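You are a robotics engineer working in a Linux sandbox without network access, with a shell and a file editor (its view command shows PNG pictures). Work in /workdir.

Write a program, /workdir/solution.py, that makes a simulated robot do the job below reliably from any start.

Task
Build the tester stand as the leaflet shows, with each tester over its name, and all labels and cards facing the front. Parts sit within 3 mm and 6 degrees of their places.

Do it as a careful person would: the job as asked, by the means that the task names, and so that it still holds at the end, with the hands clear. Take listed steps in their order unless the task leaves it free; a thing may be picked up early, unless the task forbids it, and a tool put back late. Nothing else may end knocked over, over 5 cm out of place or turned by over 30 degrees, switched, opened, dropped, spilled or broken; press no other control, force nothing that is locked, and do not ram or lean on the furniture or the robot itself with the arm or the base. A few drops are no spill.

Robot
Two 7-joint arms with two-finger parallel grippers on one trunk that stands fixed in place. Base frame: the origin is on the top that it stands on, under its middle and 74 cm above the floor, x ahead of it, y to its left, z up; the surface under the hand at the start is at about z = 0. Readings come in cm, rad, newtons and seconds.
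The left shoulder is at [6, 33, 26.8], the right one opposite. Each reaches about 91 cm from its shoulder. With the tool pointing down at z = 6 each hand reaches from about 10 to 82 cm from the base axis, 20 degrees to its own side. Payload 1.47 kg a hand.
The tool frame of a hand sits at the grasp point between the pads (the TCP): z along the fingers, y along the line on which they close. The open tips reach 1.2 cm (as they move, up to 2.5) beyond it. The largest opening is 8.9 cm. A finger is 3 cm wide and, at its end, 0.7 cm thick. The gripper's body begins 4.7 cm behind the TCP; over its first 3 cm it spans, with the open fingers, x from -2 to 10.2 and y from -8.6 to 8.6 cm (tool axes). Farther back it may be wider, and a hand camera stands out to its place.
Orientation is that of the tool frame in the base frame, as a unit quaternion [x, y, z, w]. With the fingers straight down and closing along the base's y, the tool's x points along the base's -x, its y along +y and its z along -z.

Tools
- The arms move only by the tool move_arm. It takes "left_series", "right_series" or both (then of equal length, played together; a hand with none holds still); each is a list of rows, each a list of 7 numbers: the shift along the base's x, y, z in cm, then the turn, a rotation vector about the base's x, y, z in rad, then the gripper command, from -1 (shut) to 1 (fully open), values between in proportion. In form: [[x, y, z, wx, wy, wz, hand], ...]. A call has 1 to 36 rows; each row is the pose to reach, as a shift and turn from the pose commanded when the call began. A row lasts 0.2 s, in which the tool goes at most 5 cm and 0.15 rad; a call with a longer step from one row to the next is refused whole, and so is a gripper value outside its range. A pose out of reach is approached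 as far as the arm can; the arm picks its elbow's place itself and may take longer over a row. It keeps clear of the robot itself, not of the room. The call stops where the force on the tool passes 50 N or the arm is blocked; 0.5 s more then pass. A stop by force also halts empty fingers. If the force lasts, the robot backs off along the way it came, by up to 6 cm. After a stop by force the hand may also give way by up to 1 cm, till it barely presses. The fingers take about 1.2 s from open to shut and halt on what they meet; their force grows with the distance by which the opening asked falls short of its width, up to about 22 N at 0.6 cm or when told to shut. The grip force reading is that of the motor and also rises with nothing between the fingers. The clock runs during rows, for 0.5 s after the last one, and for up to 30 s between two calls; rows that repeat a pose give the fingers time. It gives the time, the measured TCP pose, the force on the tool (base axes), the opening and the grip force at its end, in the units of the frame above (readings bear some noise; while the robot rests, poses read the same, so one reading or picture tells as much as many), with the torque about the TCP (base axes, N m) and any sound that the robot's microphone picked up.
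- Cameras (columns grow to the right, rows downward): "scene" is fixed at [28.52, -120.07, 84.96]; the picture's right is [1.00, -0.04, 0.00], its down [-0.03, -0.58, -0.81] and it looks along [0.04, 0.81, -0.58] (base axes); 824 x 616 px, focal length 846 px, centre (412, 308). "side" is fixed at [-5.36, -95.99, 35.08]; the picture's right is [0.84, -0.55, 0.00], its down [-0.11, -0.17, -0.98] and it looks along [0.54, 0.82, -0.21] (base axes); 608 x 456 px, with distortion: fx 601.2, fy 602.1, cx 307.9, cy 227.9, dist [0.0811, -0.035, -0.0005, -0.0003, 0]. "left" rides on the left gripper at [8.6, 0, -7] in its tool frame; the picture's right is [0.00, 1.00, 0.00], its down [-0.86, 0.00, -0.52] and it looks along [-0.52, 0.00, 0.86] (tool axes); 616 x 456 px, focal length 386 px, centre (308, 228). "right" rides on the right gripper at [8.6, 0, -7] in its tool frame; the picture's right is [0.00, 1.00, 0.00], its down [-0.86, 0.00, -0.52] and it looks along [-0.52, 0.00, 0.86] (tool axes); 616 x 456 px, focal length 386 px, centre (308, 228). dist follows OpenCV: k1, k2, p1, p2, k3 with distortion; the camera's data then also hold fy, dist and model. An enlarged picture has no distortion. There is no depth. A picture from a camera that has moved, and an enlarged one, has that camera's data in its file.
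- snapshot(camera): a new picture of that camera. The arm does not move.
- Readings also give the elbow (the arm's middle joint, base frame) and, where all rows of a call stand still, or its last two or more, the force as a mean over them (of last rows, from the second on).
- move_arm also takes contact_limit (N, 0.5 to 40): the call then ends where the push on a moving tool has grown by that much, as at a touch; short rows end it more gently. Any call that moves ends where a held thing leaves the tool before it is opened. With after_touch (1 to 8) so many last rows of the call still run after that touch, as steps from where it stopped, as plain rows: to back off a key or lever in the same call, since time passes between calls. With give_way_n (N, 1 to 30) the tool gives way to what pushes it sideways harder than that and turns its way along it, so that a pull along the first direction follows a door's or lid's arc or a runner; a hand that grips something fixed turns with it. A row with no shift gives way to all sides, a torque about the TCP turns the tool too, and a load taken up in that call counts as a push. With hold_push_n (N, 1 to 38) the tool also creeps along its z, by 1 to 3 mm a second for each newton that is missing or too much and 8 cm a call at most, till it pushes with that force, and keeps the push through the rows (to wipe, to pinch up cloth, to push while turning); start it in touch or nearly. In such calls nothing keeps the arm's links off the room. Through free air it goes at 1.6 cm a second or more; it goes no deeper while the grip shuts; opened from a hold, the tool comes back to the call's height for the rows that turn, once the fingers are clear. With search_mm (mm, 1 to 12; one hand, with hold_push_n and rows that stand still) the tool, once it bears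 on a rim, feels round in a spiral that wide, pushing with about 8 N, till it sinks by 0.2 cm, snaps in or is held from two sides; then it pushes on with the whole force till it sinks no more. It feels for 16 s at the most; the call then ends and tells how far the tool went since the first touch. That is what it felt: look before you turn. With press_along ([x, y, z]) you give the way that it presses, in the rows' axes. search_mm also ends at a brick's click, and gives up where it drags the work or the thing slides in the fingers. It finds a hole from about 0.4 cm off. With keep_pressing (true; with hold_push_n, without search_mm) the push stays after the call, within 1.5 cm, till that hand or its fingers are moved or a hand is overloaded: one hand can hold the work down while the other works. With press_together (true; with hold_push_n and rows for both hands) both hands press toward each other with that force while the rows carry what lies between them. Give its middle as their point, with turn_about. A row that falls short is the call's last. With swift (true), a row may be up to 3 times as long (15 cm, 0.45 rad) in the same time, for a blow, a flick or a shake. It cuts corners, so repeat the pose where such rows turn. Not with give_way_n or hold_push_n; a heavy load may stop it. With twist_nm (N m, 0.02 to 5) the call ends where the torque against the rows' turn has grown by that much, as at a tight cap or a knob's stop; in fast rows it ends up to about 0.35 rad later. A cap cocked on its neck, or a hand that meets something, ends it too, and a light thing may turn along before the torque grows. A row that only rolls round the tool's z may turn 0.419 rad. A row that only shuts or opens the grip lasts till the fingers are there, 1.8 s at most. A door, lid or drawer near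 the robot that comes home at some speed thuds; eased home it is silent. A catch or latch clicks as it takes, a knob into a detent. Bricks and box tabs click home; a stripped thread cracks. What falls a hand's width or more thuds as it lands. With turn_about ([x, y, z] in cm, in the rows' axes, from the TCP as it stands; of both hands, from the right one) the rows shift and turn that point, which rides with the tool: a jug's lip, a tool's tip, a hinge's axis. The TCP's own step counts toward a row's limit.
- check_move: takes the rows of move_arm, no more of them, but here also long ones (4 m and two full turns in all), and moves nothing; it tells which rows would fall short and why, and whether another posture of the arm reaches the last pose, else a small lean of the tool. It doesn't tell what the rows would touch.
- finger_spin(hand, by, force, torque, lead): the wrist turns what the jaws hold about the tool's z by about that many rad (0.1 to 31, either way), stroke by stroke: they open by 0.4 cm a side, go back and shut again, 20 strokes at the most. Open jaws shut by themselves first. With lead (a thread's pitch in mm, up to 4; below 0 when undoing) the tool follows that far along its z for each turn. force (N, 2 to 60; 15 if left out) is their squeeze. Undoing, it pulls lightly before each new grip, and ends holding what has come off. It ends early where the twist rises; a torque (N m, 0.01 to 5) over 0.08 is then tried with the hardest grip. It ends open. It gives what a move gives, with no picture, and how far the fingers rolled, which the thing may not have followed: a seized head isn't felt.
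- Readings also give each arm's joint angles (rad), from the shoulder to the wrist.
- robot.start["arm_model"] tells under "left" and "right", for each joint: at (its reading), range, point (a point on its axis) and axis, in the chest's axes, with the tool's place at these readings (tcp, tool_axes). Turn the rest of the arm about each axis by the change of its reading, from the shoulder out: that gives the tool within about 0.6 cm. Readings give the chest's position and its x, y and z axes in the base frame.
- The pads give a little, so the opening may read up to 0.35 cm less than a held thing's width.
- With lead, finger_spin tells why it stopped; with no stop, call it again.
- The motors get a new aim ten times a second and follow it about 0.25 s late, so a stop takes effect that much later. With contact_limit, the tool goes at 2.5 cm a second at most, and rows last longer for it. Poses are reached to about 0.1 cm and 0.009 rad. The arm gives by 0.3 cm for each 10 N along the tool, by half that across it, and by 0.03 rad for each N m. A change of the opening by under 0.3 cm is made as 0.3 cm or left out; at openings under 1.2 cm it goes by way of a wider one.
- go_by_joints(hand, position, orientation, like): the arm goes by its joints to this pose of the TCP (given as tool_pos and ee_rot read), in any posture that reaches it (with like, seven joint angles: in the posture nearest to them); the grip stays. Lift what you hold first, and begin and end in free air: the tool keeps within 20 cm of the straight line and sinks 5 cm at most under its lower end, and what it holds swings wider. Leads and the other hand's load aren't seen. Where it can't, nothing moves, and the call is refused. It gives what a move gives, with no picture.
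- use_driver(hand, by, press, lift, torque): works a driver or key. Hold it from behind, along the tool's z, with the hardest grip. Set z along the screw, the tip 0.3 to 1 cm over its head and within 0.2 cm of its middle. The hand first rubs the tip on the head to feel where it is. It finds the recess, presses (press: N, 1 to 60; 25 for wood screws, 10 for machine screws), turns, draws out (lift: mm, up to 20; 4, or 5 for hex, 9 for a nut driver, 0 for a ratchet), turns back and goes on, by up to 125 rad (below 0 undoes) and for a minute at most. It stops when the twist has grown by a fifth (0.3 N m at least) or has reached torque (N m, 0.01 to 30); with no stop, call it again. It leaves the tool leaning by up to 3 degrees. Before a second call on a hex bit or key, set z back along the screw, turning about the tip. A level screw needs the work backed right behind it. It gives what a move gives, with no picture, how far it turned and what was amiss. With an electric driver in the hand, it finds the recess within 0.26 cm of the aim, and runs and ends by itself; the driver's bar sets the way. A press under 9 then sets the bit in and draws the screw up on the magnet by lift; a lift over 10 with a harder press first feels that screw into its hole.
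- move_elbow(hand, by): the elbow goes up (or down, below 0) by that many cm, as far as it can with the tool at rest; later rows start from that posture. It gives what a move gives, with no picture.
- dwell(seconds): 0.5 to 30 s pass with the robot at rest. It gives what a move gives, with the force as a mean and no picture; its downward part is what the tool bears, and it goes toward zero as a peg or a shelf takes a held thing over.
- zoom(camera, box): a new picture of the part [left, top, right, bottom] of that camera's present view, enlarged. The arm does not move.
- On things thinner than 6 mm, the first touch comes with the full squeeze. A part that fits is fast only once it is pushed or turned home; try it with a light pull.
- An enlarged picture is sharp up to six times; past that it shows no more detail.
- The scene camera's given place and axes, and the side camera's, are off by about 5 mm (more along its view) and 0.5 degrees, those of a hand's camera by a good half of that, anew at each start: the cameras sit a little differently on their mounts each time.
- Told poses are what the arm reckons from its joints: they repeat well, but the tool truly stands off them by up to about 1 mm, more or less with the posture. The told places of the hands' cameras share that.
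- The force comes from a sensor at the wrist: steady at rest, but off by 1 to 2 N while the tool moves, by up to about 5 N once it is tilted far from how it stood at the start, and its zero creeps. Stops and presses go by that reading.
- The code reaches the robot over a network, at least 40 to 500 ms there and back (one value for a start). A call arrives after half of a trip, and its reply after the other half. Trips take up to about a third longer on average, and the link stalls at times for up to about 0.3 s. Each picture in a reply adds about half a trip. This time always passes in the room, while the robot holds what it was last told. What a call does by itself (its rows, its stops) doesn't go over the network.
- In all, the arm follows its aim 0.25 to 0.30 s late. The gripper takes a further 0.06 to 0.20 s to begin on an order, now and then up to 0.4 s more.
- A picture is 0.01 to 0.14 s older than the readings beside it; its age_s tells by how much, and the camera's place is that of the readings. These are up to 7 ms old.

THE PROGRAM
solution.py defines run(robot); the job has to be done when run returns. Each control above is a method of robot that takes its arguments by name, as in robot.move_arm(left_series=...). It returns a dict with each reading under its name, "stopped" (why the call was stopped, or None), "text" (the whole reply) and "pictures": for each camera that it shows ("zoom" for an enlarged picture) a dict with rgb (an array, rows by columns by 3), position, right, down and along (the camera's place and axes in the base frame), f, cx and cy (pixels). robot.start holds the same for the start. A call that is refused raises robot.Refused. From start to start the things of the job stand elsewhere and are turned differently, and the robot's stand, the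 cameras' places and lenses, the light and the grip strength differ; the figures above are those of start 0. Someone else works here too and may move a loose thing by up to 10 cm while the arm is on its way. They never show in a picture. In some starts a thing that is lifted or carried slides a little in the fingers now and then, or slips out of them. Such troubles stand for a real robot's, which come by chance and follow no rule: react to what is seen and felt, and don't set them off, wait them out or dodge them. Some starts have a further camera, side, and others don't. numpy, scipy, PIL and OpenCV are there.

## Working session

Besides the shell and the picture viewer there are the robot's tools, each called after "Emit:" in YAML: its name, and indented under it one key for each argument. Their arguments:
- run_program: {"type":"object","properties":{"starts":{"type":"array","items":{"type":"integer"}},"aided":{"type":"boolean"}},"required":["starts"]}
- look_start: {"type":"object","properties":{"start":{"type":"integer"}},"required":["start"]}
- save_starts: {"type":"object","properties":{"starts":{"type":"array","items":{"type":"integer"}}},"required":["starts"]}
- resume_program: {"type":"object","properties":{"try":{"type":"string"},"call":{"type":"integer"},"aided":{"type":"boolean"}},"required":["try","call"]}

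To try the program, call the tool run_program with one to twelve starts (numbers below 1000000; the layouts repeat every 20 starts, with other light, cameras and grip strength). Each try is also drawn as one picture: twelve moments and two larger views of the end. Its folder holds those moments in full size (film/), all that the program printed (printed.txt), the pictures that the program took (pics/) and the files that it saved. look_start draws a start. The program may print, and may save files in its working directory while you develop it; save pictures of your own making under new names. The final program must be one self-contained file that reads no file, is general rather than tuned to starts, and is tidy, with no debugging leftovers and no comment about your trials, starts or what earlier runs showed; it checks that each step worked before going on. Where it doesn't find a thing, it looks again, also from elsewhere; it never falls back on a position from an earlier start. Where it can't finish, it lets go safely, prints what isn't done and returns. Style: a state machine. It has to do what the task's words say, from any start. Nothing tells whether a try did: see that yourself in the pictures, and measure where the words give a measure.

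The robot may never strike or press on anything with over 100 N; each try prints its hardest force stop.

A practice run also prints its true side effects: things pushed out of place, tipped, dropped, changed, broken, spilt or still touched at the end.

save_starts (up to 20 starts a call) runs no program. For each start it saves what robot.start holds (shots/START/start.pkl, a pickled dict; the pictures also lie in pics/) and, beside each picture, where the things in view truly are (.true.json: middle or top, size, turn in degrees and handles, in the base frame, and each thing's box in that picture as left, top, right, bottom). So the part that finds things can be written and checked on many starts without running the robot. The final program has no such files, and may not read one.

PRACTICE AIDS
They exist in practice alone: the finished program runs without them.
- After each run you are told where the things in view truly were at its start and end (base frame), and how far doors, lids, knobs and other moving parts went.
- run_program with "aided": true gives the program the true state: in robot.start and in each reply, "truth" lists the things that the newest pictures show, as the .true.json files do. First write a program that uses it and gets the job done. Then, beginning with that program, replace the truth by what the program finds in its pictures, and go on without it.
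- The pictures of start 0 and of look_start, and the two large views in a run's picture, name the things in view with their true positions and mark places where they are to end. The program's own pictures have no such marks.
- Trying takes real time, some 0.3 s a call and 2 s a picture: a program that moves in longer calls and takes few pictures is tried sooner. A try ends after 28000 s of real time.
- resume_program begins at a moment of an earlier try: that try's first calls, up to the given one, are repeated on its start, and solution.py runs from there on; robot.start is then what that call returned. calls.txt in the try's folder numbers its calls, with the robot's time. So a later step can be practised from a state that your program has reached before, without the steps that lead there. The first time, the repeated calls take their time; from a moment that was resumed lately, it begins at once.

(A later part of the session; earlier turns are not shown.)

```bash
cd /workdir; wc -l src/*; cat dev/build.py; cat src/a_geometry.py src/b_shapes.py
```

```text
    87 src/a_geometry.py
   273 src/b_shapes.py
   212 src/d_fit.py
   311 src/e_parts.py
   180 src/f_robot.py
   173 src/g_find.py
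   251 src/h_plan.py
    99 src/i_move.py
   305 src/j_eyes.py
   304 src/k_job.py
  2195 total
"""build.py [tail.py ...]: concatenates src/ (and dev tails) into solution.py"""
import glob,sys,os
os.chdir('/workdir')
s=''.join(open(f).read() for f in sorted(glob.glob('src/*.py')))
for t in sys.argv[1:]:
    s+='\n\n'+(open('dev/'+t).read() if t.endswith('.py') else t)+'\n'
open('solution.py','w').write(s)
compile(s,'solution.py','exec')
print(len(s.splitlines()),'lines')
import collections
import contextlib
import functools
import itertools
from dataclasses import dataclass

import cv2
import numpy as np
from scipy.spatial.transform import Rotation

EX, EY, EZ = np.eye(3)


# ---------------------------------------------------------------- rigid motions
# A pose is a 4 x 4 matrix in cm; angles are in degrees unless named otherwise.

def pose(at=(0, 0, 0), turn=None):
    T = np.eye(4)
    T[:3, 3] = at
    if turn is not None:
        T[:3, :3] = turn
    return T


def shift(x=0.0, y=0.0, z=0.0):
    return pose((x, y, z))


def spin(axis, degrees):
    return pose(turn=Rotation.from_rotvec(np.radians(degrees) * np.asarray(axis, float)).as_matrix())


def twist(x):
    """The pose for a shift and a rotation vector (rad)."""
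    return pose(x[:3], Rotation.from_rotvec(x[3:]).as_matrix())


def inverse(T):
    return pose(-T[:3, :3].T @ T[:3, 3], T[:3, :3].T)


def carry(T, points):
    return np.asarray(points, float) @ T[:3, :3].T + T[:3, 3]


def step_between(A, B):
    """Shift and rotation vector (rad), in base axes, that lead from pose A to pose B."""
    return np.r_[B[:3, 3] - A[:3, 3], Rotation.from_matrix(B[:3, :3] @ A[:3, :3].T).as_rotvec()]


def stepped(A, step):
    return pose(A[:3, 3] + step[:3], Rotation.from_rotvec(step[3:]).as_matrix() @ A[:3, :3])


def apart(A, B):
    """Distance and angle between two poses."""
    step = step_between(A, B)
    return np.linalg.norm(step[:3]), np.degrees(np.linalg.norm(step[3:]))


def raised(T, dz):
    return shift(z=dz) @ T


def heading(T):
    return np.degrees(np.arctan2(T[1, 0], T[0, 0]))


def tilt(T):
    return np.degrees(np.arccos(np.clip(T[2, 2], -1, 1)))


def turn_onto(a, b):
    """The least turn that takes one direction to another."""
    return pose(turn=Rotation.align_vectors([b], [a])[0].as_matrix())


def levelled(T, z):
    return pose((T[0, 3], T[1, 3], z)) @ spin(EZ, heading(T))


def unit(v):
    return v / np.maximum(np.linalg.norm(v, axis=-1, keepdims=True), 1e-9)


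def dot(a, b):
    return np.sum(a * b, axis=-1)


# ---------------------------------------------------------------- shapes
# A shape's frame lies in the middle of its foot: x to the right as seen from the front,
# y to the back, z up.

EDGE_PITCH = 0.25


def oval(a, b, power, angles):
    c, s = np.cos(angles), np.sin(angles)
    r = (np.abs(c) ** power + np.abs(s) ** power) ** (-1 / power)
    return np.stack([a * r * c, b * r * s], axis=-1)


def box_span(start, ray, low, high):
    """Where the lines start + t * ray enter and leave a box."""
    ray = np.where(np.abs(ray) < 1e-9, 1e-9, ray)
    t0, t1 = (low - start) / ray, (high - start) / ray
    return np.minimum(t0, t1).max(axis=-1), np.maximum(t0, t1).min(axis=-1)


def box_distance(points, low, high):
    beyond = np.maximum(low - points, points - high)
    return np.linalg.norm(np.maximum(beyond, 0), axis=-1) + np.minimum(beyond.max(axis=-1), 0)


def box_corners(low, high):
    return np.array(list(itertools.product(*zip(low, high))))


def box_skin(low, high, pitch):
    """Points on the faces of a box."""
    lines = [np.linspace(a, b, int(np.ceil(abs(b - a) / pitch)) + 1) for a, b in zip(low, high)]
    grid = np.stack(np.meshgrid(*lines, indexing="ij"), axis=-1)
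    outer = np.ones(grid.shape[:3], bool)
    outer[1:-1, 1:-1, 1:-1] = False
    return grid[outer]


class Blocks:
    """A shape made of boxes with rounded edges and of holes with chamfered mouths."""

    def __init__(self):
        self.boxes = []
        self.edges = np.zeros((0, 15))

    def add_edge(self, points, tangent, normal_a, normal_b, radius=0.0, weight=1.0, detail=0.0):
        """An edge between two faces. One of a hole has a detail: the width it takes to tell it."""
        columns = [np.broadcast_to(v, points.shape) for v in (points, tangent, normal_a, normal_b)]
        extras = np.broadcast_to([radius, weight, detail], (len(points), 3))
        self.edges = np.vstack([self.edges, np.hstack(columns + [extras])])

    def add_line(self, a, b, normal_a, normal_b, radius=0.0, weight=1.0, detail=0.0):
        length = np.linalg.norm(b - a)
        count = max(2, int(length / EDGE_PITCH + 0.5))
        trim = min(0.3 * length, 0.08 + radius)
        along = np.linspace(trim, length - trim, count)[:, None]
        self.add_edge(a + along * unit(b - a), unit(b - a), normal_a, normal_b, radius, weight, detail)

    def add_box(self, size, at=(0, 0, 0), radius=0.0, weight=1.0, foot_weight=0.3):
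        half = np.array(size) / 2
        middle = np.array(at) + EZ * half[2]
        self.boxes.append((middle - half, middle + half))
        axes = np.eye(3)
        for i, j, k in ((0, 1, 2), (1, 0, 2), (2, 0, 1)):
            for sj, sk in itertools.product((-1, 1), repeat=2):
                centre = middle + sj * half[j] * axes[j] + sk * half[k] * axes[k]
                share = foot_weight if k == 2 and sk < 0 else 1.0
                self.add_line(centre - half[i] * axes[i], centre + half[i] * axes[i],
                              sj * axes[j], sk * axes[k], radius, weight * share)
        return self

    def add_square_hole(self, at, size, chamfer):
        half = np.array(size) / 2
        for (i, out), side in itertools.product(((0, EX), (1, EY)), (-1, 1)):
            along, slope = np.cross(EZ, out), unit(EZ - side * out)
            for grow, depth, other, detail in ((chamfer, 0, EZ, chamfer), (0, chamfer, -side * out, 1.0)):
                centre = np.array(at) + side * out * (half[i] + grow) - EZ * depth
                reach = along * (half[1 - i] + grow)
                self.add_line(centre - reach, centre + reach, slope, other, detail=detail)
        return self

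    def add_oval_hole(self, at, size, power, chamfer):
        angles = np.linspace(0, 2 * np.pi, 48, endpoint=False)
        ring = np.c_[oval(size[0] / 2, size[1] / 2, power, angles), np.zeros(len(angles))]
        tangent = unit(np.roll(ring, -1, 0) - np.roll(ring, 1, 0))
        out = np.cross(tangent, EZ)
        self.add_edge(ring + at + chamfer * out, tangent, unit(EZ - out), EZ, detail=chamfer)
        self.add_edge(ring + at - chamfer * EZ, tangent, unit(EZ - out), -out, detail=1.0)
        return self

    @property
    def bounds(self):
        return np.min([b[0] for b in self.boxes], 0), np.max([b[1] for b in self.boxes], 0)

    def contour(self, eye, focal):
        """Points of the edges seen from the eye, the direction across each, and their weights."""
        points, tangent, a, b = (self.edges[:, i:i + 3] for i in (0, 3, 6, 9))
        radius, weight, detail = self.edges[:, 12:13], self.edges[:, 13], self.edges[:, 14]
        ray = unit(eye - points)
        sees_a, sees_b = dot(a, ray) > 0, dot(b, ray) > 0
        across = unit(np.cross(ray, tangent))
        across *= np.where(dot(across, a + b) < 0, -1, 1)[:, None]
        inner = sees_a & sees_b
        points = points + radius * (np.where(inner[:, None], unit(a + b), across) - a - b)
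        weight = weight * np.where(inner & (radius[:, 0] > 0), 0.3, 1.0) * np.sqrt(1 - dot(ray, tangent) ** 2)
        keep = (sees_a | sees_b) & (np.abs(dot(ray, tangent)) < 0.985)
        resolved = detail * focal > 3 * np.linalg.norm(eye - points, axis=1)
        keep &= np.where(detail > 0, resolved | ~inner, ~self.hides(points, eye, -0.02 - 0.3 * radius.max()))
        return points[keep], across[keep], weight[keep]

    def hides(self, points, eye, margin):
        hidden = np.zeros(len(points), bool)
        for low, high in self.boxes:
            enter, leave = box_span(points, eye - points, low - margin, high + margin)
            hidden |= (enter < leave) & (leave > 0) & (enter < 1)
        return hidden

    def distance(self, points):
        return np.min([box_distance(points, low, high) for low, high in self.boxes], axis=0)

    def hull(self):
        return np.vstack([box_skin(low, high, 1.0) for low, high in self.boxes])

    def surface(self, eye):
        """Points that lie well within the shape's outline."""
        low, high = self.boxes[0]
        return low + (high - low) * np.array(list(itertools.product((0.12, 0.37, 0.63, 0.88), (0.15, 0.85), (0.55, 0.85))))

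    def face_depth(self, x, z):
        return np.full_like(x, self.bounds[1][1])


class Bottle:
    """A shape with oval sections, given as rows of height, half width and half depth."""

    def __init__(self, sections, power, cap_from, cap_power):
        self.sections = np.array(sections, float)
        self.power, self.cap_from, self.cap_power = power, cap_from, cap_power
        top = self.sections[-1, 0]
        corner = np.array([*self.sections[:, 1:].max(axis=0), top])
        self.bounds = corner * [-1, -1, 0], corner
        self.boxes = [self.bounds]
        run = np.r_[0, np.cumsum(np.linalg.norm(np.diff(self.sections, axis=0), axis=1))]
        stops = np.linspace(0, run[-1], int(top / 0.1))
        z, a, b = (np.interp(stops, run, column)[:, None] for column in self.sections.T)
        angles = np.linspace(0, 2 * np.pi, 64, endpoint=False)
        rings = oval(a, b, self.power_at(z), angles)
        self.skin = np.dstack([rings, np.broadcast_to(z, rings.shape[:2])])
        around = np.roll(self.skin, -1, 1) - np.roll(self.skin, 1, 1)
        self.normals = unit(np.cross(around, np.gradient(self.skin, axis=0)))
        self.normals[0], self.normals[-1] = -EZ, EZ
        a, b = self.half_widths(cap_from)
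        self.seam = np.c_[oval(a, b, self.power_at(cap_from), angles[::2]), np.full(32, cap_from)]

    def power_at(self, z):
        return np.interp(z, [self.cap_from - 1, self.cap_from], [self.power, self.cap_power])

    def half_widths(self, z):
        return (np.interp(z, self.sections[:, 0], self.sections[:, i]) for i in (1, 2))

    def contour(self, eye, focal):
        facing = dot(self.normals, unit(eye - self.skin))
        points, across, weights = [], [], []
        for axis, weight in ((0, 0.7), (1, 0.4)):
            ahead = [np.roll(v, -1, axis) for v in (facing, self.skin, self.normals)]
            turns = facing * ahead[0] < 0
            turns[-1] &= axis == 1
            share = (facing[turns] / (facing[turns] - ahead[0][turns]))[:, None]
            points.append(self.skin[turns] * (1 - share) + ahead[1][turns] * share)
            across.append(unit(self.normals[turns] * (1 - share) + ahead[2][turns] * share))
            weights.append(np.full(len(share), weight))
        tangent, ray = unit(np.roll(self.seam, -1, 0) - np.roll(self.seam, 1, 0)), unit(eye - self.seam)
        front = dot(np.cross(tangent, EZ), ray) > 0.15
        points.append(self.seam[front])
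        across.append(unit(np.cross(ray, tangent))[front])
        weights.append(np.ones(front.sum()))
        points, across, weights = (np.concatenate(v) for v in (points, across, weights))
        keep = ~self.hides(points, eye, -0.05)
        return points[keep], across[keep], weights[keep]

    def hides(self, points, eye, margin):
        low, high = self.bounds
        enter, leave = box_span(points, eye - points, low - margin, high + margin)
        enter = np.maximum(enter, 0)
        hidden = enter < leave
        t = np.linspace(enter[hidden], leave[hidden], 24)[..., None]
        x, y, z = np.moveaxis(points[hidden] + t * (eye - points[hidden]), -1, 0)
        a, b = (np.maximum(w + margin, 1e-3) for w in self.half_widths(z))
        power = self.power_at(z)
        hidden[hidden] = (np.abs(x / a) ** power + np.abs(y / b) ** power < 1).any(axis=0)
        return hidden

    def distance(self, points):
        x, y, z = np.moveaxis(points, -1, 0)
        a, b = self.half_widths(np.clip(z, 0.3, self.bounds[1][2] - 0.3))
        power = self.power_at(z)
        level = np.maximum((np.abs(x / a) ** power + np.abs(y / b) ** power) ** (1 / power), 1e-6)
        beyond = np.stack([0.9 * np.hypot(x, y) * (1 - 1 / level), np.maximum(-z, z - self.bounds[1][2])])
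        return np.linalg.norm(np.maximum(beyond, 0), axis=0) + np.minimum(beyond.max(axis=0), 0)

    def hull(self):
        return np.vstack([self.skin[:-1:8, ::4].reshape(-1, 3), self.skin[-1, ::4]])

    def surface(self, eye):
        points, normals = (v[4::6, ::5].reshape(-1, 3) for v in (self.skin, self.normals))
        points = points[dot(normals, unit(eye - points)) > 0.35]
        return points[~self.hides(points, eye, -0.05)]

    def face_depth(self, x, z):
        a, b = self.half_widths(z)
        return b * np.maximum(1 - np.abs(x / a) ** self.power, 0) ** (1 / self.power)


OPEN = 8.9
WRIST = 24.7
CAMERA_BOXES = [((3.5, -0.6, -12.8), (8.2, 0.6, -9.0)), ((8.4, -1.2, -7.1), (9.9, 1.2, -6.5)),
                ((7.5, -1.2, -7.8), (10.3, 1.2, -7.1)), ((7.5, -1.2, -9.9), (10.7, 1.2, -7.8))]


def finger_tip(width):
    """How far the finger tips reach beyond the TCP at an opening."""
    return np.sqrt(5.5 ** 2 - (width / 2 - 0.82) ** 2) - 3.0


@functools.lru_cache(maxsize=None)
def gripper_boxes(width):
    """The gripper as boxes in its tool frame, the two fingers first."""
    tip, half = finger_tip(width), width / 2
    boxes = [((-1.5, half, tip - 4.1), (1.5, half + 0.65, tip)),
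             ((-0.8, half, tip - 4.1), (0.8, half + 1.3, tip - 0.8)),
             ((-1.4, half, -4.8), (1.4, half + 1.6, tip - 4.1))]
    joint, elbow = np.array([0, half + 1.2, tip - 4.6]), np.array([0, 4.55 + 0.42 * width, tip - 6.7 - 0.17 * width])
    for a, b in ((joint, elbow), (elbow, np.array([0, 4.0, -8.5]))):
        boxes += [(middle - (0.75, 0.55, 0.55), middle + (0.75, 0.55, 0.55)) for middle in np.linspace(a, b, 6)]
    boxes = [box for low, high in boxes
             for box in ((low, high), ((low[0], -high[1], low[2]), (high[0], -low[1], high[2])))]
    boxes += [((-2.0, -5.1, -8.2), (3.0, 5.1, -4.7)), ((-2.6, -3.5, -8.2), (3.3, 3.5, -6.5)),
              ((-2.8, -5.1, -15.0), (3.2, 5.1, -8.2)), ((-3.7, -3.7, -26.0), (3.7, 3.7, -8.2)),
              ((-5.5, -1.7, -11.9), (-3.2, 1.7, -8.2)), *CAMERA_BOXES]
    return [(np.array(low), np.array(high)) for low, high in boxes]


@functools.lru_cache(maxsize=None)
def gripper_skin(width, pitch=0.7):
    return np.vstack([box_skin(low, high, pitch) for low, high in gripper_boxes(width)])


def wrist_skin():
    """Points around all that the wrist's side joint may take up, whichever way it is turned."""
    ring = oval(12.5, 12.5, 2, np.arange(24) * np.pi / 12)
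    return np.vstack([np.c_[ring * share, np.full(24, z - WRIST)] for share, z in ((1, -3), (1, 3), (0.7, 5))])


class Arm:
    """The links of an arm, as a string of balls through the given points."""

    RADIUS = 7.0

    def __init__(self, joints):
        self.balls = np.vstack([np.linspace(a, b, 8) for a, b in itertools.pairwise(joints)])

    def hides(self, points, eye, margin):
        rays, balls = points - eye, self.balls - eye
        along = np.clip(balls @ rays.T / dot(rays, rays), 0, 1)
        return (np.linalg.norm(balls[:, None] - along[..., None] * rays, axis=-1) < self.RADIUS + margin).any(axis=0)


def gripper_shape(width, with_camera):
    shape = Blocks()
    shape.boxes = gripper_boxes(round(width, 1))[:None if with_camera else -len(CAMERA_BOXES)]
    return shape
```

```bash
cd /workdir; cat src/d_fit.py src/e_parts.py
```

```text
# ---------------------------------------------------------------- fitting shapes to pictures

class Placed:
    """Anything whose pose T can be estimated: a thing, a camera's mount or an arm's error."""

    def __init__(self, T=None, shape=None):
        self.T = np.eye(4) if T is None else T
        self.shape = shape

    def hides(self, points, eye, margin):
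        back = inverse(self.T)
        return self.shape.hides(carry(back, points), carry(back, eye), margin)


class Mount(Placed):
    """How a camera truly sits on its hand and, once it is calibrated, how it renders white."""

    def __init__(self):
        super().__init__()
        self.white = None


class View:
    """One picture, the pose of its camera and the parts of the robot that may hide things."""

    def __init__(self, picture, side, mount=None, error=None, limbs=()):
        self.rgb, self.side = np.asarray(picture["rgb"], np.float32), side
        self.f, self.centre = picture["f"], np.array([picture["cx"], picture["cy"]]) - 0.5
        self.size = np.array(self.rgb.shape[1::-1])
        axes = np.column_stack([picture[key] for key in ("right", "down", "along")])
        self.told = pose(picture["position"], Rotation.from_matrix(axes).as_matrix())
        self.mount, self.error, self.limbs = mount or Mount(), error or Placed(), list(limbs)
        self.blurs = {}

    @property
    def camera(self):
        return self.error.T @ self.told @ self.mount.T

    @property
    def eye(self):
        return self.camera[:3, 3]

    def project(self, points):
        """Pixels and depths of points in the base frame."""
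        local = carry(inverse(self.camera), points)
        depth = np.maximum(local[..., 2], 1e-3)
        return self.centre + self.f * local[..., :2] / depth[..., None], depth

    def rays(self, pixels):
        flat = (np.asarray(pixels, float) - self.centre) / self.f
        return np.concatenate([flat, np.ones_like(flat[..., :1])], axis=-1) @ self.camera[:3, :3].T

    def within(self, pixels, border=0.0):
        return np.all((pixels >= border) & (pixels <= self.size - 1 - border), axis=-1)

    def blurred(self, sigma):
        sigma = 0.7 * 2 ** max(0, round(np.log2(sigma / 0.7)))
        if sigma not in self.blurs:
            self.blurs[sigma] = cv2.GaussianBlur(self.rgb, (0, 0), sigma)
        return self.blurs[sigma]

    def slope(self, points):
        """How the pixels of points change with their places: n x 2 x 3."""
        pixels, depth = self.project(points)
        axes = self.camera[:3, :3].T
        return (self.f * axes[:2] - (pixels - self.centre)[..., None] * axes[2]) / depth[:, None, None]


def sample(image, pixels):
    flat = np.asarray(pixels, np.float32).reshape(-1, 2)
    padded = np.zeros((len(flat) // 1024 + 1, 1024, 2), np.float32)
    padded.reshape(-1, 2)[:len(flat)] = flat
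    values = cv2.remap(image, padded, None, cv2.INTER_LINEAR, borderMode=cv2.BORDER_REPLICATE)
    return values.reshape(-1, *image.shape[2:])[:len(flat)].reshape(pixels.shape[:-1] + image.shape[2:])


class EdgeMatch:
    """The edges that a picture shows near the contour of a thing, up to reach (cm) away."""

    TAPS, PEAKS = 29, 4

    def __init__(self, view, thing, reach, others):
        self.view, self.thing = view, thing
        eye = view.eye
        local, across, weight = thing.shape.contour(carry(inverse(thing.T), eye), view.f)
        points = carry(thing.T, local)
        pixels, depth = view.project(points)
        keep = view.within(pixels, 4) & (depth > 3)
        for other in view.limbs + [other for other in others if other is not thing]:
            keep[keep] = ~other.hides(points[keep], eye, 0.06)
        self.local, self.weight, self.pixels, self.whole = local[keep], weight[keep], pixels[keep], weight.sum()
        self.scale = view.f / depth[keep]
        if len(self.local):
            self.normal = unit((across[keep] @ thing.T[:3, :3].T @ view.camera[:3, :3])[:, :2])
            self.find_peaks(reach)

    def find_peaks(self, reach):
        half = self.TAPS // 2
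        self.span = np.maximum(reach * self.scale, 2.0)
        step = np.maximum(self.span / (half - 2), 0.5)
        sideways = self.normal[:, ::-1] * [1, -1] * np.maximum(0.04 * self.scale, 0.7)[:, None]
        offsets = np.arange(-half, half + 1) * step[:, None]
        line = self.pixels[:, None] + offsets[..., None] * self.normal[:, None]
        image = self.view.blurred(0.7 * np.median(step))
        profile = np.mean([sample(image, line + k * sideways[:, None]) for k in range(-2, 3)], axis=0)
        change = np.linalg.norm(profile[:, 2:] - profile[:, :-2], axis=-1) / np.minimum(step, 1)[:, None]
        change /= np.sqrt(np.maximum(profile[:, 1:-1].mean(axis=-1), 30) / 130)
        before, middle, after = change[:, :-2], change[:, 1:-1], change[:, 2:]
        peak = (middle > before) & (middle >= after) & self.view.within(line[:, 2:-2], 1)
        best = np.argsort(-middle * peak, axis=1)[:, :self.PEAKS]
        before, middle, after, peak, offsets = (np.take_along_axis(v, best, 1) for v in (
            before, middle, after, peak, offsets[:, 2:-2]))
        bend = np.minimum(before - 2 * middle + after, -1e-6)
        self.found = offsets + step[:, None] * np.clip(0.5 * (before - after) / bend, -0.5, 0.5)
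        floor = np.maximum(7.0, 0.25 * middle[:, :1])
        self.belief = peak * middle ** 3 / (middle ** 3 + floor ** 3)

    def gaps(self, width):
        """For each point, the way (px) to its likely edge and the trust in that edge."""
        points = carry(self.thing.T, self.local)
        way = self.found - dot(self.view.project(points)[0] - self.pixels, self.normal)[:, None]
        odds = self.belief * np.exp(-0.5 * (way / width[:, None]) ** 2)
        total = odds.sum(axis=1)
        return points, dot(odds, way) / np.maximum(total, 1e-9), total / (total + 0.15)


def fit(views, things, free, reaches=(0.6, 0.3, 0.15, 0.1), others=()):
    """Adjusts the poses in free till the things' contours lie on the pictures' edges.

    free maps each pose holder to its likely error (3 shifts in cm, 3 turns in degrees), in its
    own frame or, given as a pair, in another frame. Returns the remaining errors likewise.
    """
    holders = list(free)
    frames = [free[h][1] if isinstance(free[h], tuple) and len(free[h]) == 2 else h.T for h in holders]
    spreads = [free[h][0] if isinstance(free[h], tuple) and len(free[h]) == 2 else free[h] for h in holders]
    units = np.tile([1, 1, 1] + [np.pi / 180] * 3, len(holders))
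    prior = np.diag((np.maximum(np.concatenate(spreads), 1e-4) * units) ** -2.0)
    starts = [inverse(frame) @ holder.T for frame, holder in zip(frames, holders)]
    x, normal = np.zeros(len(prior)), prior
    for reach in reaches:
        matches = [EdgeMatch(view, thing, reach, [*things, *others]) for view in views for thing in things]
        for share in (0.6, 0.45, 0.3, 0.22, 0.22):
            normal, pull = prior.copy(), -prior @ x
            for match in matches:
                if not len(match.local):
                    continue
                view, width = match.view, np.maximum(share * match.span, 0.7)
                points, way, trust = match.gaps(width)
                slope = np.einsum("ni,nij->nj", match.normal, view.slope(points))
                rows = np.zeros((len(points), len(x)))
                for holder, sign, outer in ((match.thing, 1, np.eye(4)), (view.error, -1, np.eye(4)),
                                            (view.mount, -1, view.error.T @ view.told)):
                    if holder in free:
                        i = 6 * holders.index(holder)
                        frame = outer @ frames[i // 6] @ pose(x[i:i + 3])
                        rows[:, i:i + 3] = sign * slope @ frame[:3, :3]
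                        rows[:, i + 3:i + 6] = sign * np.cross(points - frame[:3, 3], slope) @ frame[:3, :3]
                weight = trust * match.weight / (1.0 + (0.03 * match.scale) ** 2 + width ** 2)
                normal += rows.T @ (rows * weight[:, None])
                pull += rows.T @ (way * weight)
            x += np.linalg.solve(normal, pull)
            for i, holder in enumerate(holders):
                holder.T = frames[i] @ twist(x[6 * i:6 * i + 6]) @ starts[i]
    errors = np.sqrt(np.diag(np.linalg.inv(normal))) / units
    return {holder: errors[6 * i:6 * i + 6] for i, holder in enumerate(holders)}


def tally(views, thing, others, slack=0.05):
    """How much of a thing's contour lies on edges, how much of it is visible and how much there is."""
    got = visible = whole = 0.0
    for view in views:
        match = EdgeMatch(view, thing, 3 * slack, others)
        whole += match.whole
        if len(match.local):
            close = np.abs(match.found) < np.maximum(slack * match.scale, 1.0)[:, None]
            got += match.weight @ np.minimum(1.5 * (match.belief * close).max(axis=1), 1)
            visible += match.weight.sum()
    return got, visible, whole


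def support(views, thing, others=(), slack=0.05, least=0.0):
    """The share of a thing's visible contour that lies on edges; the least share of it counts as visible."""
    got, visible, whole = tally(views, thing, others, slack)
    return got / max(visible, least * whole, 10.0)


def evidence(views, thing, others):
    """How much more of a thing's visible contour lies on edges than off them."""
    got, visible, _ = tally(views, thing, others)
    return 2 * got - visible


def is_clear(view, thing, others):
    """Whether a picture has a good part of a thing's place in sight."""
    _, visible, whole = tally([view], thing, others)
    return visible > 0.4 * whole


def best_fit(views, thing, tries, others, enough):
    """Fits a thing from each try (pose, likely error, reaches) till one is good enough. Returns the best support."""
    best, best_pose = 0.0, thing.T
    for thing.T, spread, reaches in tries:
        fit(views, [thing], {thing: spread}, reaches, others)
        score = support(views, thing, others)
        if score > best + 0.02:
            best, best_pose = score, thing.T
        if best > enough:
            break
    thing.T = best_pose
    return best


# ---------------------------------------------------------------- the kit

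STAND_TOP = 2.4
BACK_ROW, MIDDLE_ROW, FRONT_ROW = 4.23, -0.19, -4.4
SOCKET_X, POCKET_X = 9.18, 7.22
CHAMFER = 0.125
FINGERS_DOWN = pose(turn=[[0, -1, 0], [-1, 0, 0], [0, 0, -1]])

# Colours as shares of the stand's white.
SLATE, GOLD, YELLOW, PLUM = (0.32, 0.38, 0.44), (0.76, 0.61, 0.27), (0.75, 0.64, 0.17), (0.23, 0.11, 0.17)
WINE, BROWN, SKY, WHITE = (0.29, 0.13, 0.16), (0.5, 0.35, 0.24), (0.31, 0.4, 0.48), (0.72, 0.73, 0.74)
ORANGE, GREEN, PAPER = (0.53, 0.29, 0.17), (0.27, 0.37, 0.34), (0.64, 0.61, 0.55)


@dataclass
class Grasp:
    """The tool's pose in a part's frame, the width between the pads and how much it is disliked."""
    tool: np.ndarray
    width: float
    cost: float

    @property
    def approach_opening(self):
        return round(min(self.width + 1.8, OPEN), 1)

    @property
    def release_opening(self):
        return round(self.width + 1.0, 1)


def grasps(widths, points, bite, leans):
    """Pinches at the given points, bite cm up the pads, leaning about the line on which they close.

    widths maps the hand's turn (0: its camera in front) to the part's width there and a cost.
    A point is an offset from the part's axis toward the camera, a height and a cost.
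    """
    found = []
    for (turn, (width, cost)), (offset, height, extra), lean in itertools.product(widths.items(), points, leans):
        tool = spin(EZ, turn) @ shift(0, -offset, height) @ spin(EX, lean) @ FINGERS_DOWN @ shift(z=bite - finger_tip(width))
        found.append(Grasp(tool, width, cost + extra + abs(lean) / 40))
    return found


def low_grasps(shape, widths, height):
    """Pinches for a part that lies on its side, with the fingers' ends just above the floor."""
    found = []
    for (turn, width), lean, gap in itertools.product(widths.items(), (45, -45, 60, -60, 90, -90), (0.4, 0.6)):
        below_axis = shape.bounds[1][1 if turn % 180 == 0 else 0] - gap
        bite = (below_axis - 1.5 * np.cos(np.radians(lean))) / abs(np.sin(np.radians(lean)))
        found += grasps({turn: width}, [(0, height, 3 * gap)], bite, [lean])
    return found


def upended(height):
    """The turn that swaps a part's foot and top."""
    return shift(z=height) @ spin(EX, 180)


def both_ways(width, depth, depth_cost):
    return {0: (width, 0), 180: (width, 0), 90: (depth, depth_cost), 270: (depth, depth_cost)}


class Thing(Placed):
    """Something in the room, with the latest pictures that showed it where it is now.

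    colours maps each colour that it has to the range of heights at which it shows.
    """

    reversible = False

    def __init__(self, name, shape, T=None, colours=()):
        super().__init__(T, shape)
        self.name, self.known, self.views = name, False, []
        self.colours = colours if isinstance(colours, dict) else dict.fromkeys(colours, (-np.inf, np.inf))
        self.corners = box_corners(*shape.bounds)
        self.height = shape.bounds[1][2]

    def skin(self):
        return self.shape.hull()

    @property
    def fallen(self):
        return bool(tilt(self.T) > 20)

    def middle(self):
        return carry(self.T, EZ * self.height / 2)

    def paint(self, points):
        """Each colour, and at which of the points (in the thing's frame) it may show."""
        return [(colour, (points[:, 2] >= low) & (points[:, 2] < high)) for colour, (low, high) in self.colours.items()]

    def displacement(self, A, B):
        """How far the thing's corners at one pose are from its corners at another."""
        gaps = np.linalg.norm(carry(A, self.corners)[:, None] - carry(B, self.corners), axis=-1)
        alike = self.reversible | (self.corners[:, None, 2] == self.corners[:, 2])
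        return np.where(alike, gaps, np.inf).min(axis=1).max()


class Part(Thing):
    """A thing with a seat in the stand's frame, which it enters at the height of the mouth.

    label gives the half width and the range of heights of the writing on its front, if it has one.
    It is let go drop above its seat. The low holds are for when it has fallen over;
    then it is easily taken for being turned by one of the lookalikes.
    """

    def __init__(self, name, shape, seat, mouth, holds, colours=(), label=None, drop=0.0, low_holds=(), lookalikes=()):
        super().__init__(name, shape, colours=colours)
        self.seat, self.depth, self.grasps = pose(seat), mouth - seat[2], holds
        self.label, self.drop, self.low_grasps, self.lookalikes = label, drop, list(low_holds), lookalikes
        self.stands_alone, self.reversible = bool(self.corners[-1, 1] > 0.5), not colours
        self.on_stand = None

    @property
    def seated(self):
        return self.on_stand is not None

    def flanks(self):
        """The directions, in its frame, that can point up when it lies on its side."""
        return [EY, -EY] + [EX, -EX] * (self.stands_alone and isinstance(self.shape, Blocks))

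    def label_points(self, face, count):
        """A grid on the front (face 1) or back (face -1), where the writing would be."""
        half_width, low, high = self.label
        x, z = np.meshgrid(np.linspace(-half_width, half_width, count), np.linspace(low, high, count))
        return np.stack([x, -face * self.shape.face_depth(x, z), z], axis=-1)


def make_stand():
    shape = Blocks().add_box((22.4, 11.2, STAND_TOP), radius=0.13, foot_weight=0.1)
    for side in (-1, 1):
        shape.add_square_hole((side * SOCKET_X, BACK_ROW, STAND_TOP), (1.66, 1.46), CHAMFER)
    shape.add_square_hole((0, MIDDLE_ROW, STAND_TOP), (5.92, 4.52), CHAMFER)
    shape.add_square_hole((0, FRONT_ROW, STAND_TOP), (7.19, 0.29), CHAMFER)
    shape.add_oval_hole((-POCKET_X, MIDDLE_ROW, STAND_TOP), (4.08, 2.35), 2.68, CHAMFER)
    shape.add_oval_hole((POCKET_X, MIDDLE_ROW, STAND_TOP), (4.43, 2.67), 3.18, CHAMFER)
    return Thing("stand", shape)


def make_card_board():
    """The board with the holders, less the edges at its back, which the header card hides."""
    shape = Blocks().add_box((20, 17, 0.8), radius=0.15, foot_weight=0.1)
    for size, at in (((18.9, 1.76, 3.0), (0, 6.22)), ((8.2, 1.8, 1.3), (0, -5.8)),
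                     ((2.8, 2.6, 2.1), (-6.5, -0.5)), ((2.8, 2.6, 2.1), (6.5, -0.5))):
        shape.add_box(size, (*at, 0.8), 0.12, weight=0.1 if size[0] > 10 else 0.3, foot_weight=0.1)
    shape.edges = shape.edges[shape.edges[:, 1] < 4.5]
    return Thing("card board", shape, colours=[SLATE])


def make_tester_board():
    return Thing("tester board", Blocks().add_box((18, 17, 0.6), radius=0.15, foot_weight=0.1), colours=[SLATE])


def make_backdrop():
    """The space behind the work that the hands keep out of, for the sake of what stands there."""
    shape = Blocks()
    shape.boxes = [(np.array([x, -90, -1]), np.array([70, 90, z]))
                   for x, z in ((1.5, 7.2), (6, 11.8), (10, 15), (12.5, 19), (15.5, 23), (18.5, 27))]
    return Thing("backdrop", shape)


def make_trunk():
    shape = Blocks().add_box((10.6, 10.6, 7.9)).add_box((19.4, 5.4, 2.2), (-2.4, 0, 7.9))
    for z in range(10, 40, 3):
        shape.add_box((6.0, 4.6, 3.0), (-0.5 * (z - 8), 0, z))
    return Thing("trunk", shape)


def make_post(name, side):
    shape = Blocks().add_box((0.56, 0.42, 10), weight=0.5, foot_weight=1)
    for flange in (-1, 1):
        shape.add_box((1.6, 0.49, 10), (0, flange * 0.455, 0), 0.08, foot_weight=1)
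    widths = both_ways(1.6, 1.4, 0.3)
    holds = grasps(widths, [(0, 8.2, 0)], 1.7, (0, 15, -15, 30, -30, 45, -45, 60, -60))
    return Part(name, shape, (side * SOCKET_X, BACK_ROW, 0.4), STAND_TOP, holds,
                low_holds=low_grasps(shape, widths, 7.5), lookalikes=[spin(EZ, 90)])


def make_header():
    shape = Blocks().add_box((17.6, 0.3, 17.0))
    shape.add_line(np.array([-8.8, -0.15, 0.5]), np.array([8.8, -0.15, 0.5]), -EY, -EY)
    holds = grasps({90: (0.3, 0), 270: (0.3, 0)}, [(0, 15.0, 0)], 2.0, (0, -12, 12, -24))
    return Part("header card", shape, (0, BACK_ROW, STAND_TOP), 10.6, holds, [PLUM, PAPER], (6.0, 12.4, 16.2))


def make_ticket():
    shape = Blocks().add_box((7.0, 0.2, 3.8), foot_weight=1)
    points = [(x, 3.3, abs(x) / 4) for x in (2.0, -2.0, 2.4, -2.4, 2.8, -2.8)]
    holds = grasps({90: (0.2, 0), 270: (0.2, 0)}, points, 0.6, (12, -12, 18, -18, 24, -24, 30, -30))
    return Part("price ticket", shape, (0, FRONT_ROW, 1.2), STAND_TOP, holds, [YELLOW, PAPER], (2.6, 1.9, 3.4), 0.7)


def make_plinth():
    shape = Blocks().add_box((5.8, 4.4, 3.2), radius=0.16, foot_weight=0.7)
    shape.add_oval_hole((0, 0, 3.2), (4.13, 2.645), 2.7, CHAMFER)
    widths = both_ways(5.8, 4.4, 0)
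    holds = grasps(widths, [(0, 2.3, 0), (0, 2.7, 0.3)], 0.9, (0, 11, 15, -15, 22, 30, -30, 45, -45))
    holds += grasps(widths, [(0.8, 2.7, 0.5)], 0.9, (7,))
    low_holds = grasps(widths, [(0, 1.6, 0)], 0.9, (90, -90)) + grasps(widths, [(0, 0.7, 0)], 0.9, (135, -135, 180))
    return Part("plinth", shape, (0, MIDDLE_ROW, 1.6), STAND_TOP, holds, [GOLD],
                low_holds=low_holds, lookalikes=[upended(3.2)])


def make_tester(name, shape, body, cap, seat, mouth, hold_height):
    near = np.abs(shape.sections[:, 0] - hold_height) < 1.5
    widths = both_ways(*np.round(2 * shape.sections[near, 1:].max(axis=0), 1), 0)
    holds = grasps(widths, [(0, hold_height, 0)], 1.7, (0, 12, 15, -15, 20, 25, 30, -30, 35, -38, 45, -45, 60, -60))
    colours = {body: (0, shape.cap_from), cap: (shape.cap_from, np.inf)}
    label = (1.0, 0.3 * shape.bounds[1][2], 0.58 * shape.bounds[1][2])
    return Part(name, shape, seat, mouth, holds, colours, label, low_holds=low_grasps(shape, widths, hold_height))


NIGHT_LOTION = Bottle([(0, 1.77, 1.06), (0.12, 1.86, 1.14), (0.4, 1.93, 1.21), (1.5, 1.99, 1.24), (5.0, 2.02, 1.25),
                       (6.6, 2.0, 1.25), (7.4, 1.96, 1.23), (7.9, 1.87, 1.2), (8.25, 1.68, 1.19), (8.55, 1.33, 1.12),
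                       (8.75, 1.07, 1.07), (10.45, 1.02, 1.02), (10.55, 1.0, 1.0), (10.6, 0.88, 0.88)], 2.62, 8.72, 2.0)
HAND_LOTION = Bottle([(0, 1.78, 0.91), (0.12, 1.88, 1.0), (0.4, 1.94, 1.07), (1.5, 1.96, 1.11), (3.0, 1.94, 1.09),
                      (4.2, 1.85, 1.08), (5.4, 1.83, 1.06), (6.6, 1.85, 1.02), (7.4, 1.9, 1.0), (8.0, 1.94, 1.02),
                      (8.6, 1.79, 1.0), (9.2, 1.57, 0.97), (9.53, 1.35, 0.96), (9.65, 1.11, 0.8), (9.72, 0.44, 0.28)],
                     2.62, 7.88, 2.3)
FOOT_TALC = Bottle([(0, 1.88, 0.99), (0.12, 2.07, 1.18), (0.4, 2.16, 1.28), (1.3, 2.12, 1.28), (2.5, 2.06, 1.27),
                    (3.3, 1.93, 1.19), (4.1, 1.8, 1.14), (4.8, 1.71, 1.11), (5.4, 1.72, 1.1), (6.0, 1.93, 1.19),
                    (6.6, 2.05, 1.29), (8.27, 2.03, 1.29), (8.4, 1.95, 1.21), (8.47, 0.58, 0.43)], 2.84, 6.56, 2.23)


class Kit:
    """The things of the job; parts lists them in the order of the leaflet's steps."""

    def __init__(self):
        self.stand, self.card_board, self.tester_board = make_stand(), make_card_board(), make_tester_board()
        self.backdrop, self.trunk = make_backdrop(), make_trunk()
        self.posts = [make_post("right post", 1), make_post("left post", -1)]
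        self.header, self.plinth, self.ticket = make_header(), make_plinth(), make_ticket()
        self.testers = [
            make_tester("night lotion", NIGHT_LOTION, WINE, BROWN, (0, MIDDLE_ROW, 3.3), 4.8, 6.3),
            make_tester("foot talc", FOOT_TALC, SKY, WHITE, (POCKET_X, MIDDLE_ROW, 0.9), STAND_TOP, 7.3),
            make_tester("hand lotion", HAND_LOTION, ORANGE, GREEN, (-POCKET_X, MIDDLE_ROW, 0.9), STAND_TOP, 7.6)]
        self.parts = [*self.posts, self.header, self.plinth, *self.testers, self.ticket]
        self.holders = {self.posts[0]: shift(6.5, -0.5, 0.8), self.posts[1]: shift(-6.5, -0.5, 0.8),
                        self.header: shift(0, 6.22, 0.8), self.ticket: shift(0, -5.8, 0.8)}

    def things(self, *but):
        return [thing for thing in (self.stand, self.card_board, self.tester_board, *self.parts)
                if thing.known and thing not in but]

    def obstacles(self, *but):
        bases = [carry(base.T, base.corners) for base in self.things(*self.parts)]
        self.backdrop.T = shift(max((corners[:, 0].max() for corners in bases), default=38.0))
        return self.things(*but) + [self.backdrop, self.trunk]

    def home(self, part):
        return self.card_board if part in self.holders else self.tester_board

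    def likely_place(self, thing):
        if isinstance(thing, Part) and self.home(thing).known:
            return self.home(thing).middle()
        board = self.home(thing) if isinstance(thing, Part) else thing
        return np.array([27.0, {self.stand: 0, self.card_board: 26, self.tester_board: -24}[board], 0])

    def floor(self, thing, places):
        """The heights of the tops that a thing would rest on with its middle over the places."""
        heights = np.zeros(np.shape(places)[:-1])
        for base in self.things(*self.parts) if isinstance(thing, Part) else ():
            top = base.shape.boxes[0][1]
            heights = np.where(np.all(np.abs(carry(inverse(base.T), places)[..., :2]) < top[:2], axis=-1), top[2], heights)
        return heights

    def set_on_floor(self, thing, T):
        """A pose moved up or down till the thing rests on the top below its middle."""
        return raised(T, self.floor(thing, carry(T, EZ * thing.height / 2)) - carry(T, thing.skin)[:, 2].min())

    def laid_flat(self, thing):
        """The pose nearest to a thing's own at which it rests on a face."""
        up = max([EZ, -EZ, EX, -EX, EY, -EY], key=lambda axis: axis @ thing.T[2, :3])
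        about = pose(thing.middle())
        return self.set_on_floor(thing, about @ turn_onto(thing.T[:3, :3] @ up, EZ) @ inverse(about) @ thing.T)

    def has_room(self, thing):
        """Whether a fallen thing's pose is possible, in that it does not reach deep into another thing."""
        core = carry(thing.T, thing.skin)
        return not thing.fallen or all(other.shape.distance(carry(inverse(other.T), core)).min() > -0.4
                                       for other in self.things(thing))

    def sockets(self, part):
        """The poses that a holder or the stand would give a part."""
        kin = [part] + [post for post in self.posts if part in self.posts and post is not part]
        return ([self.card_board.T @ self.holders[p] for p in kin if p in self.holders and self.card_board.known]
                + [self.stand.T @ p.seat for p in kin if p in self.parts and self.stand.known])

    def mates(self, part):
        """The parts that take a part up."""
        return {self.header: self.posts, self.testers[0]: [self.plinth]}.get(part, [])

    def seat_line(self, part, like):
        """The seat of a part, the same way round as a given pose, under the mouth as that really is."""
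        seat = self.stand.T @ part.seat
        mates = [mate for mate in self.mates(part) if mate.seated]
        if mates:
            tops = np.array([carry(mate.T, EZ * mate.height) for mate in mates])
            seat[:2, 3] = tops.mean(axis=0)[:2]
            if len(tops) == 2:
                across = carry(inverse(seat), tops[0]) - carry(inverse(seat), tops[1])
                seat = seat @ spin(EZ, np.degrees(np.arctan(across[1] / across[0])))
        return seat if seat[:3, 0] @ like[:3, 0] > 0 else seat @ spin(EZ, 180)

    def follow_stand(self):
        for part in self.parts:
            if part.seated:
                part.T = self.stand.T @ part.on_stand
```

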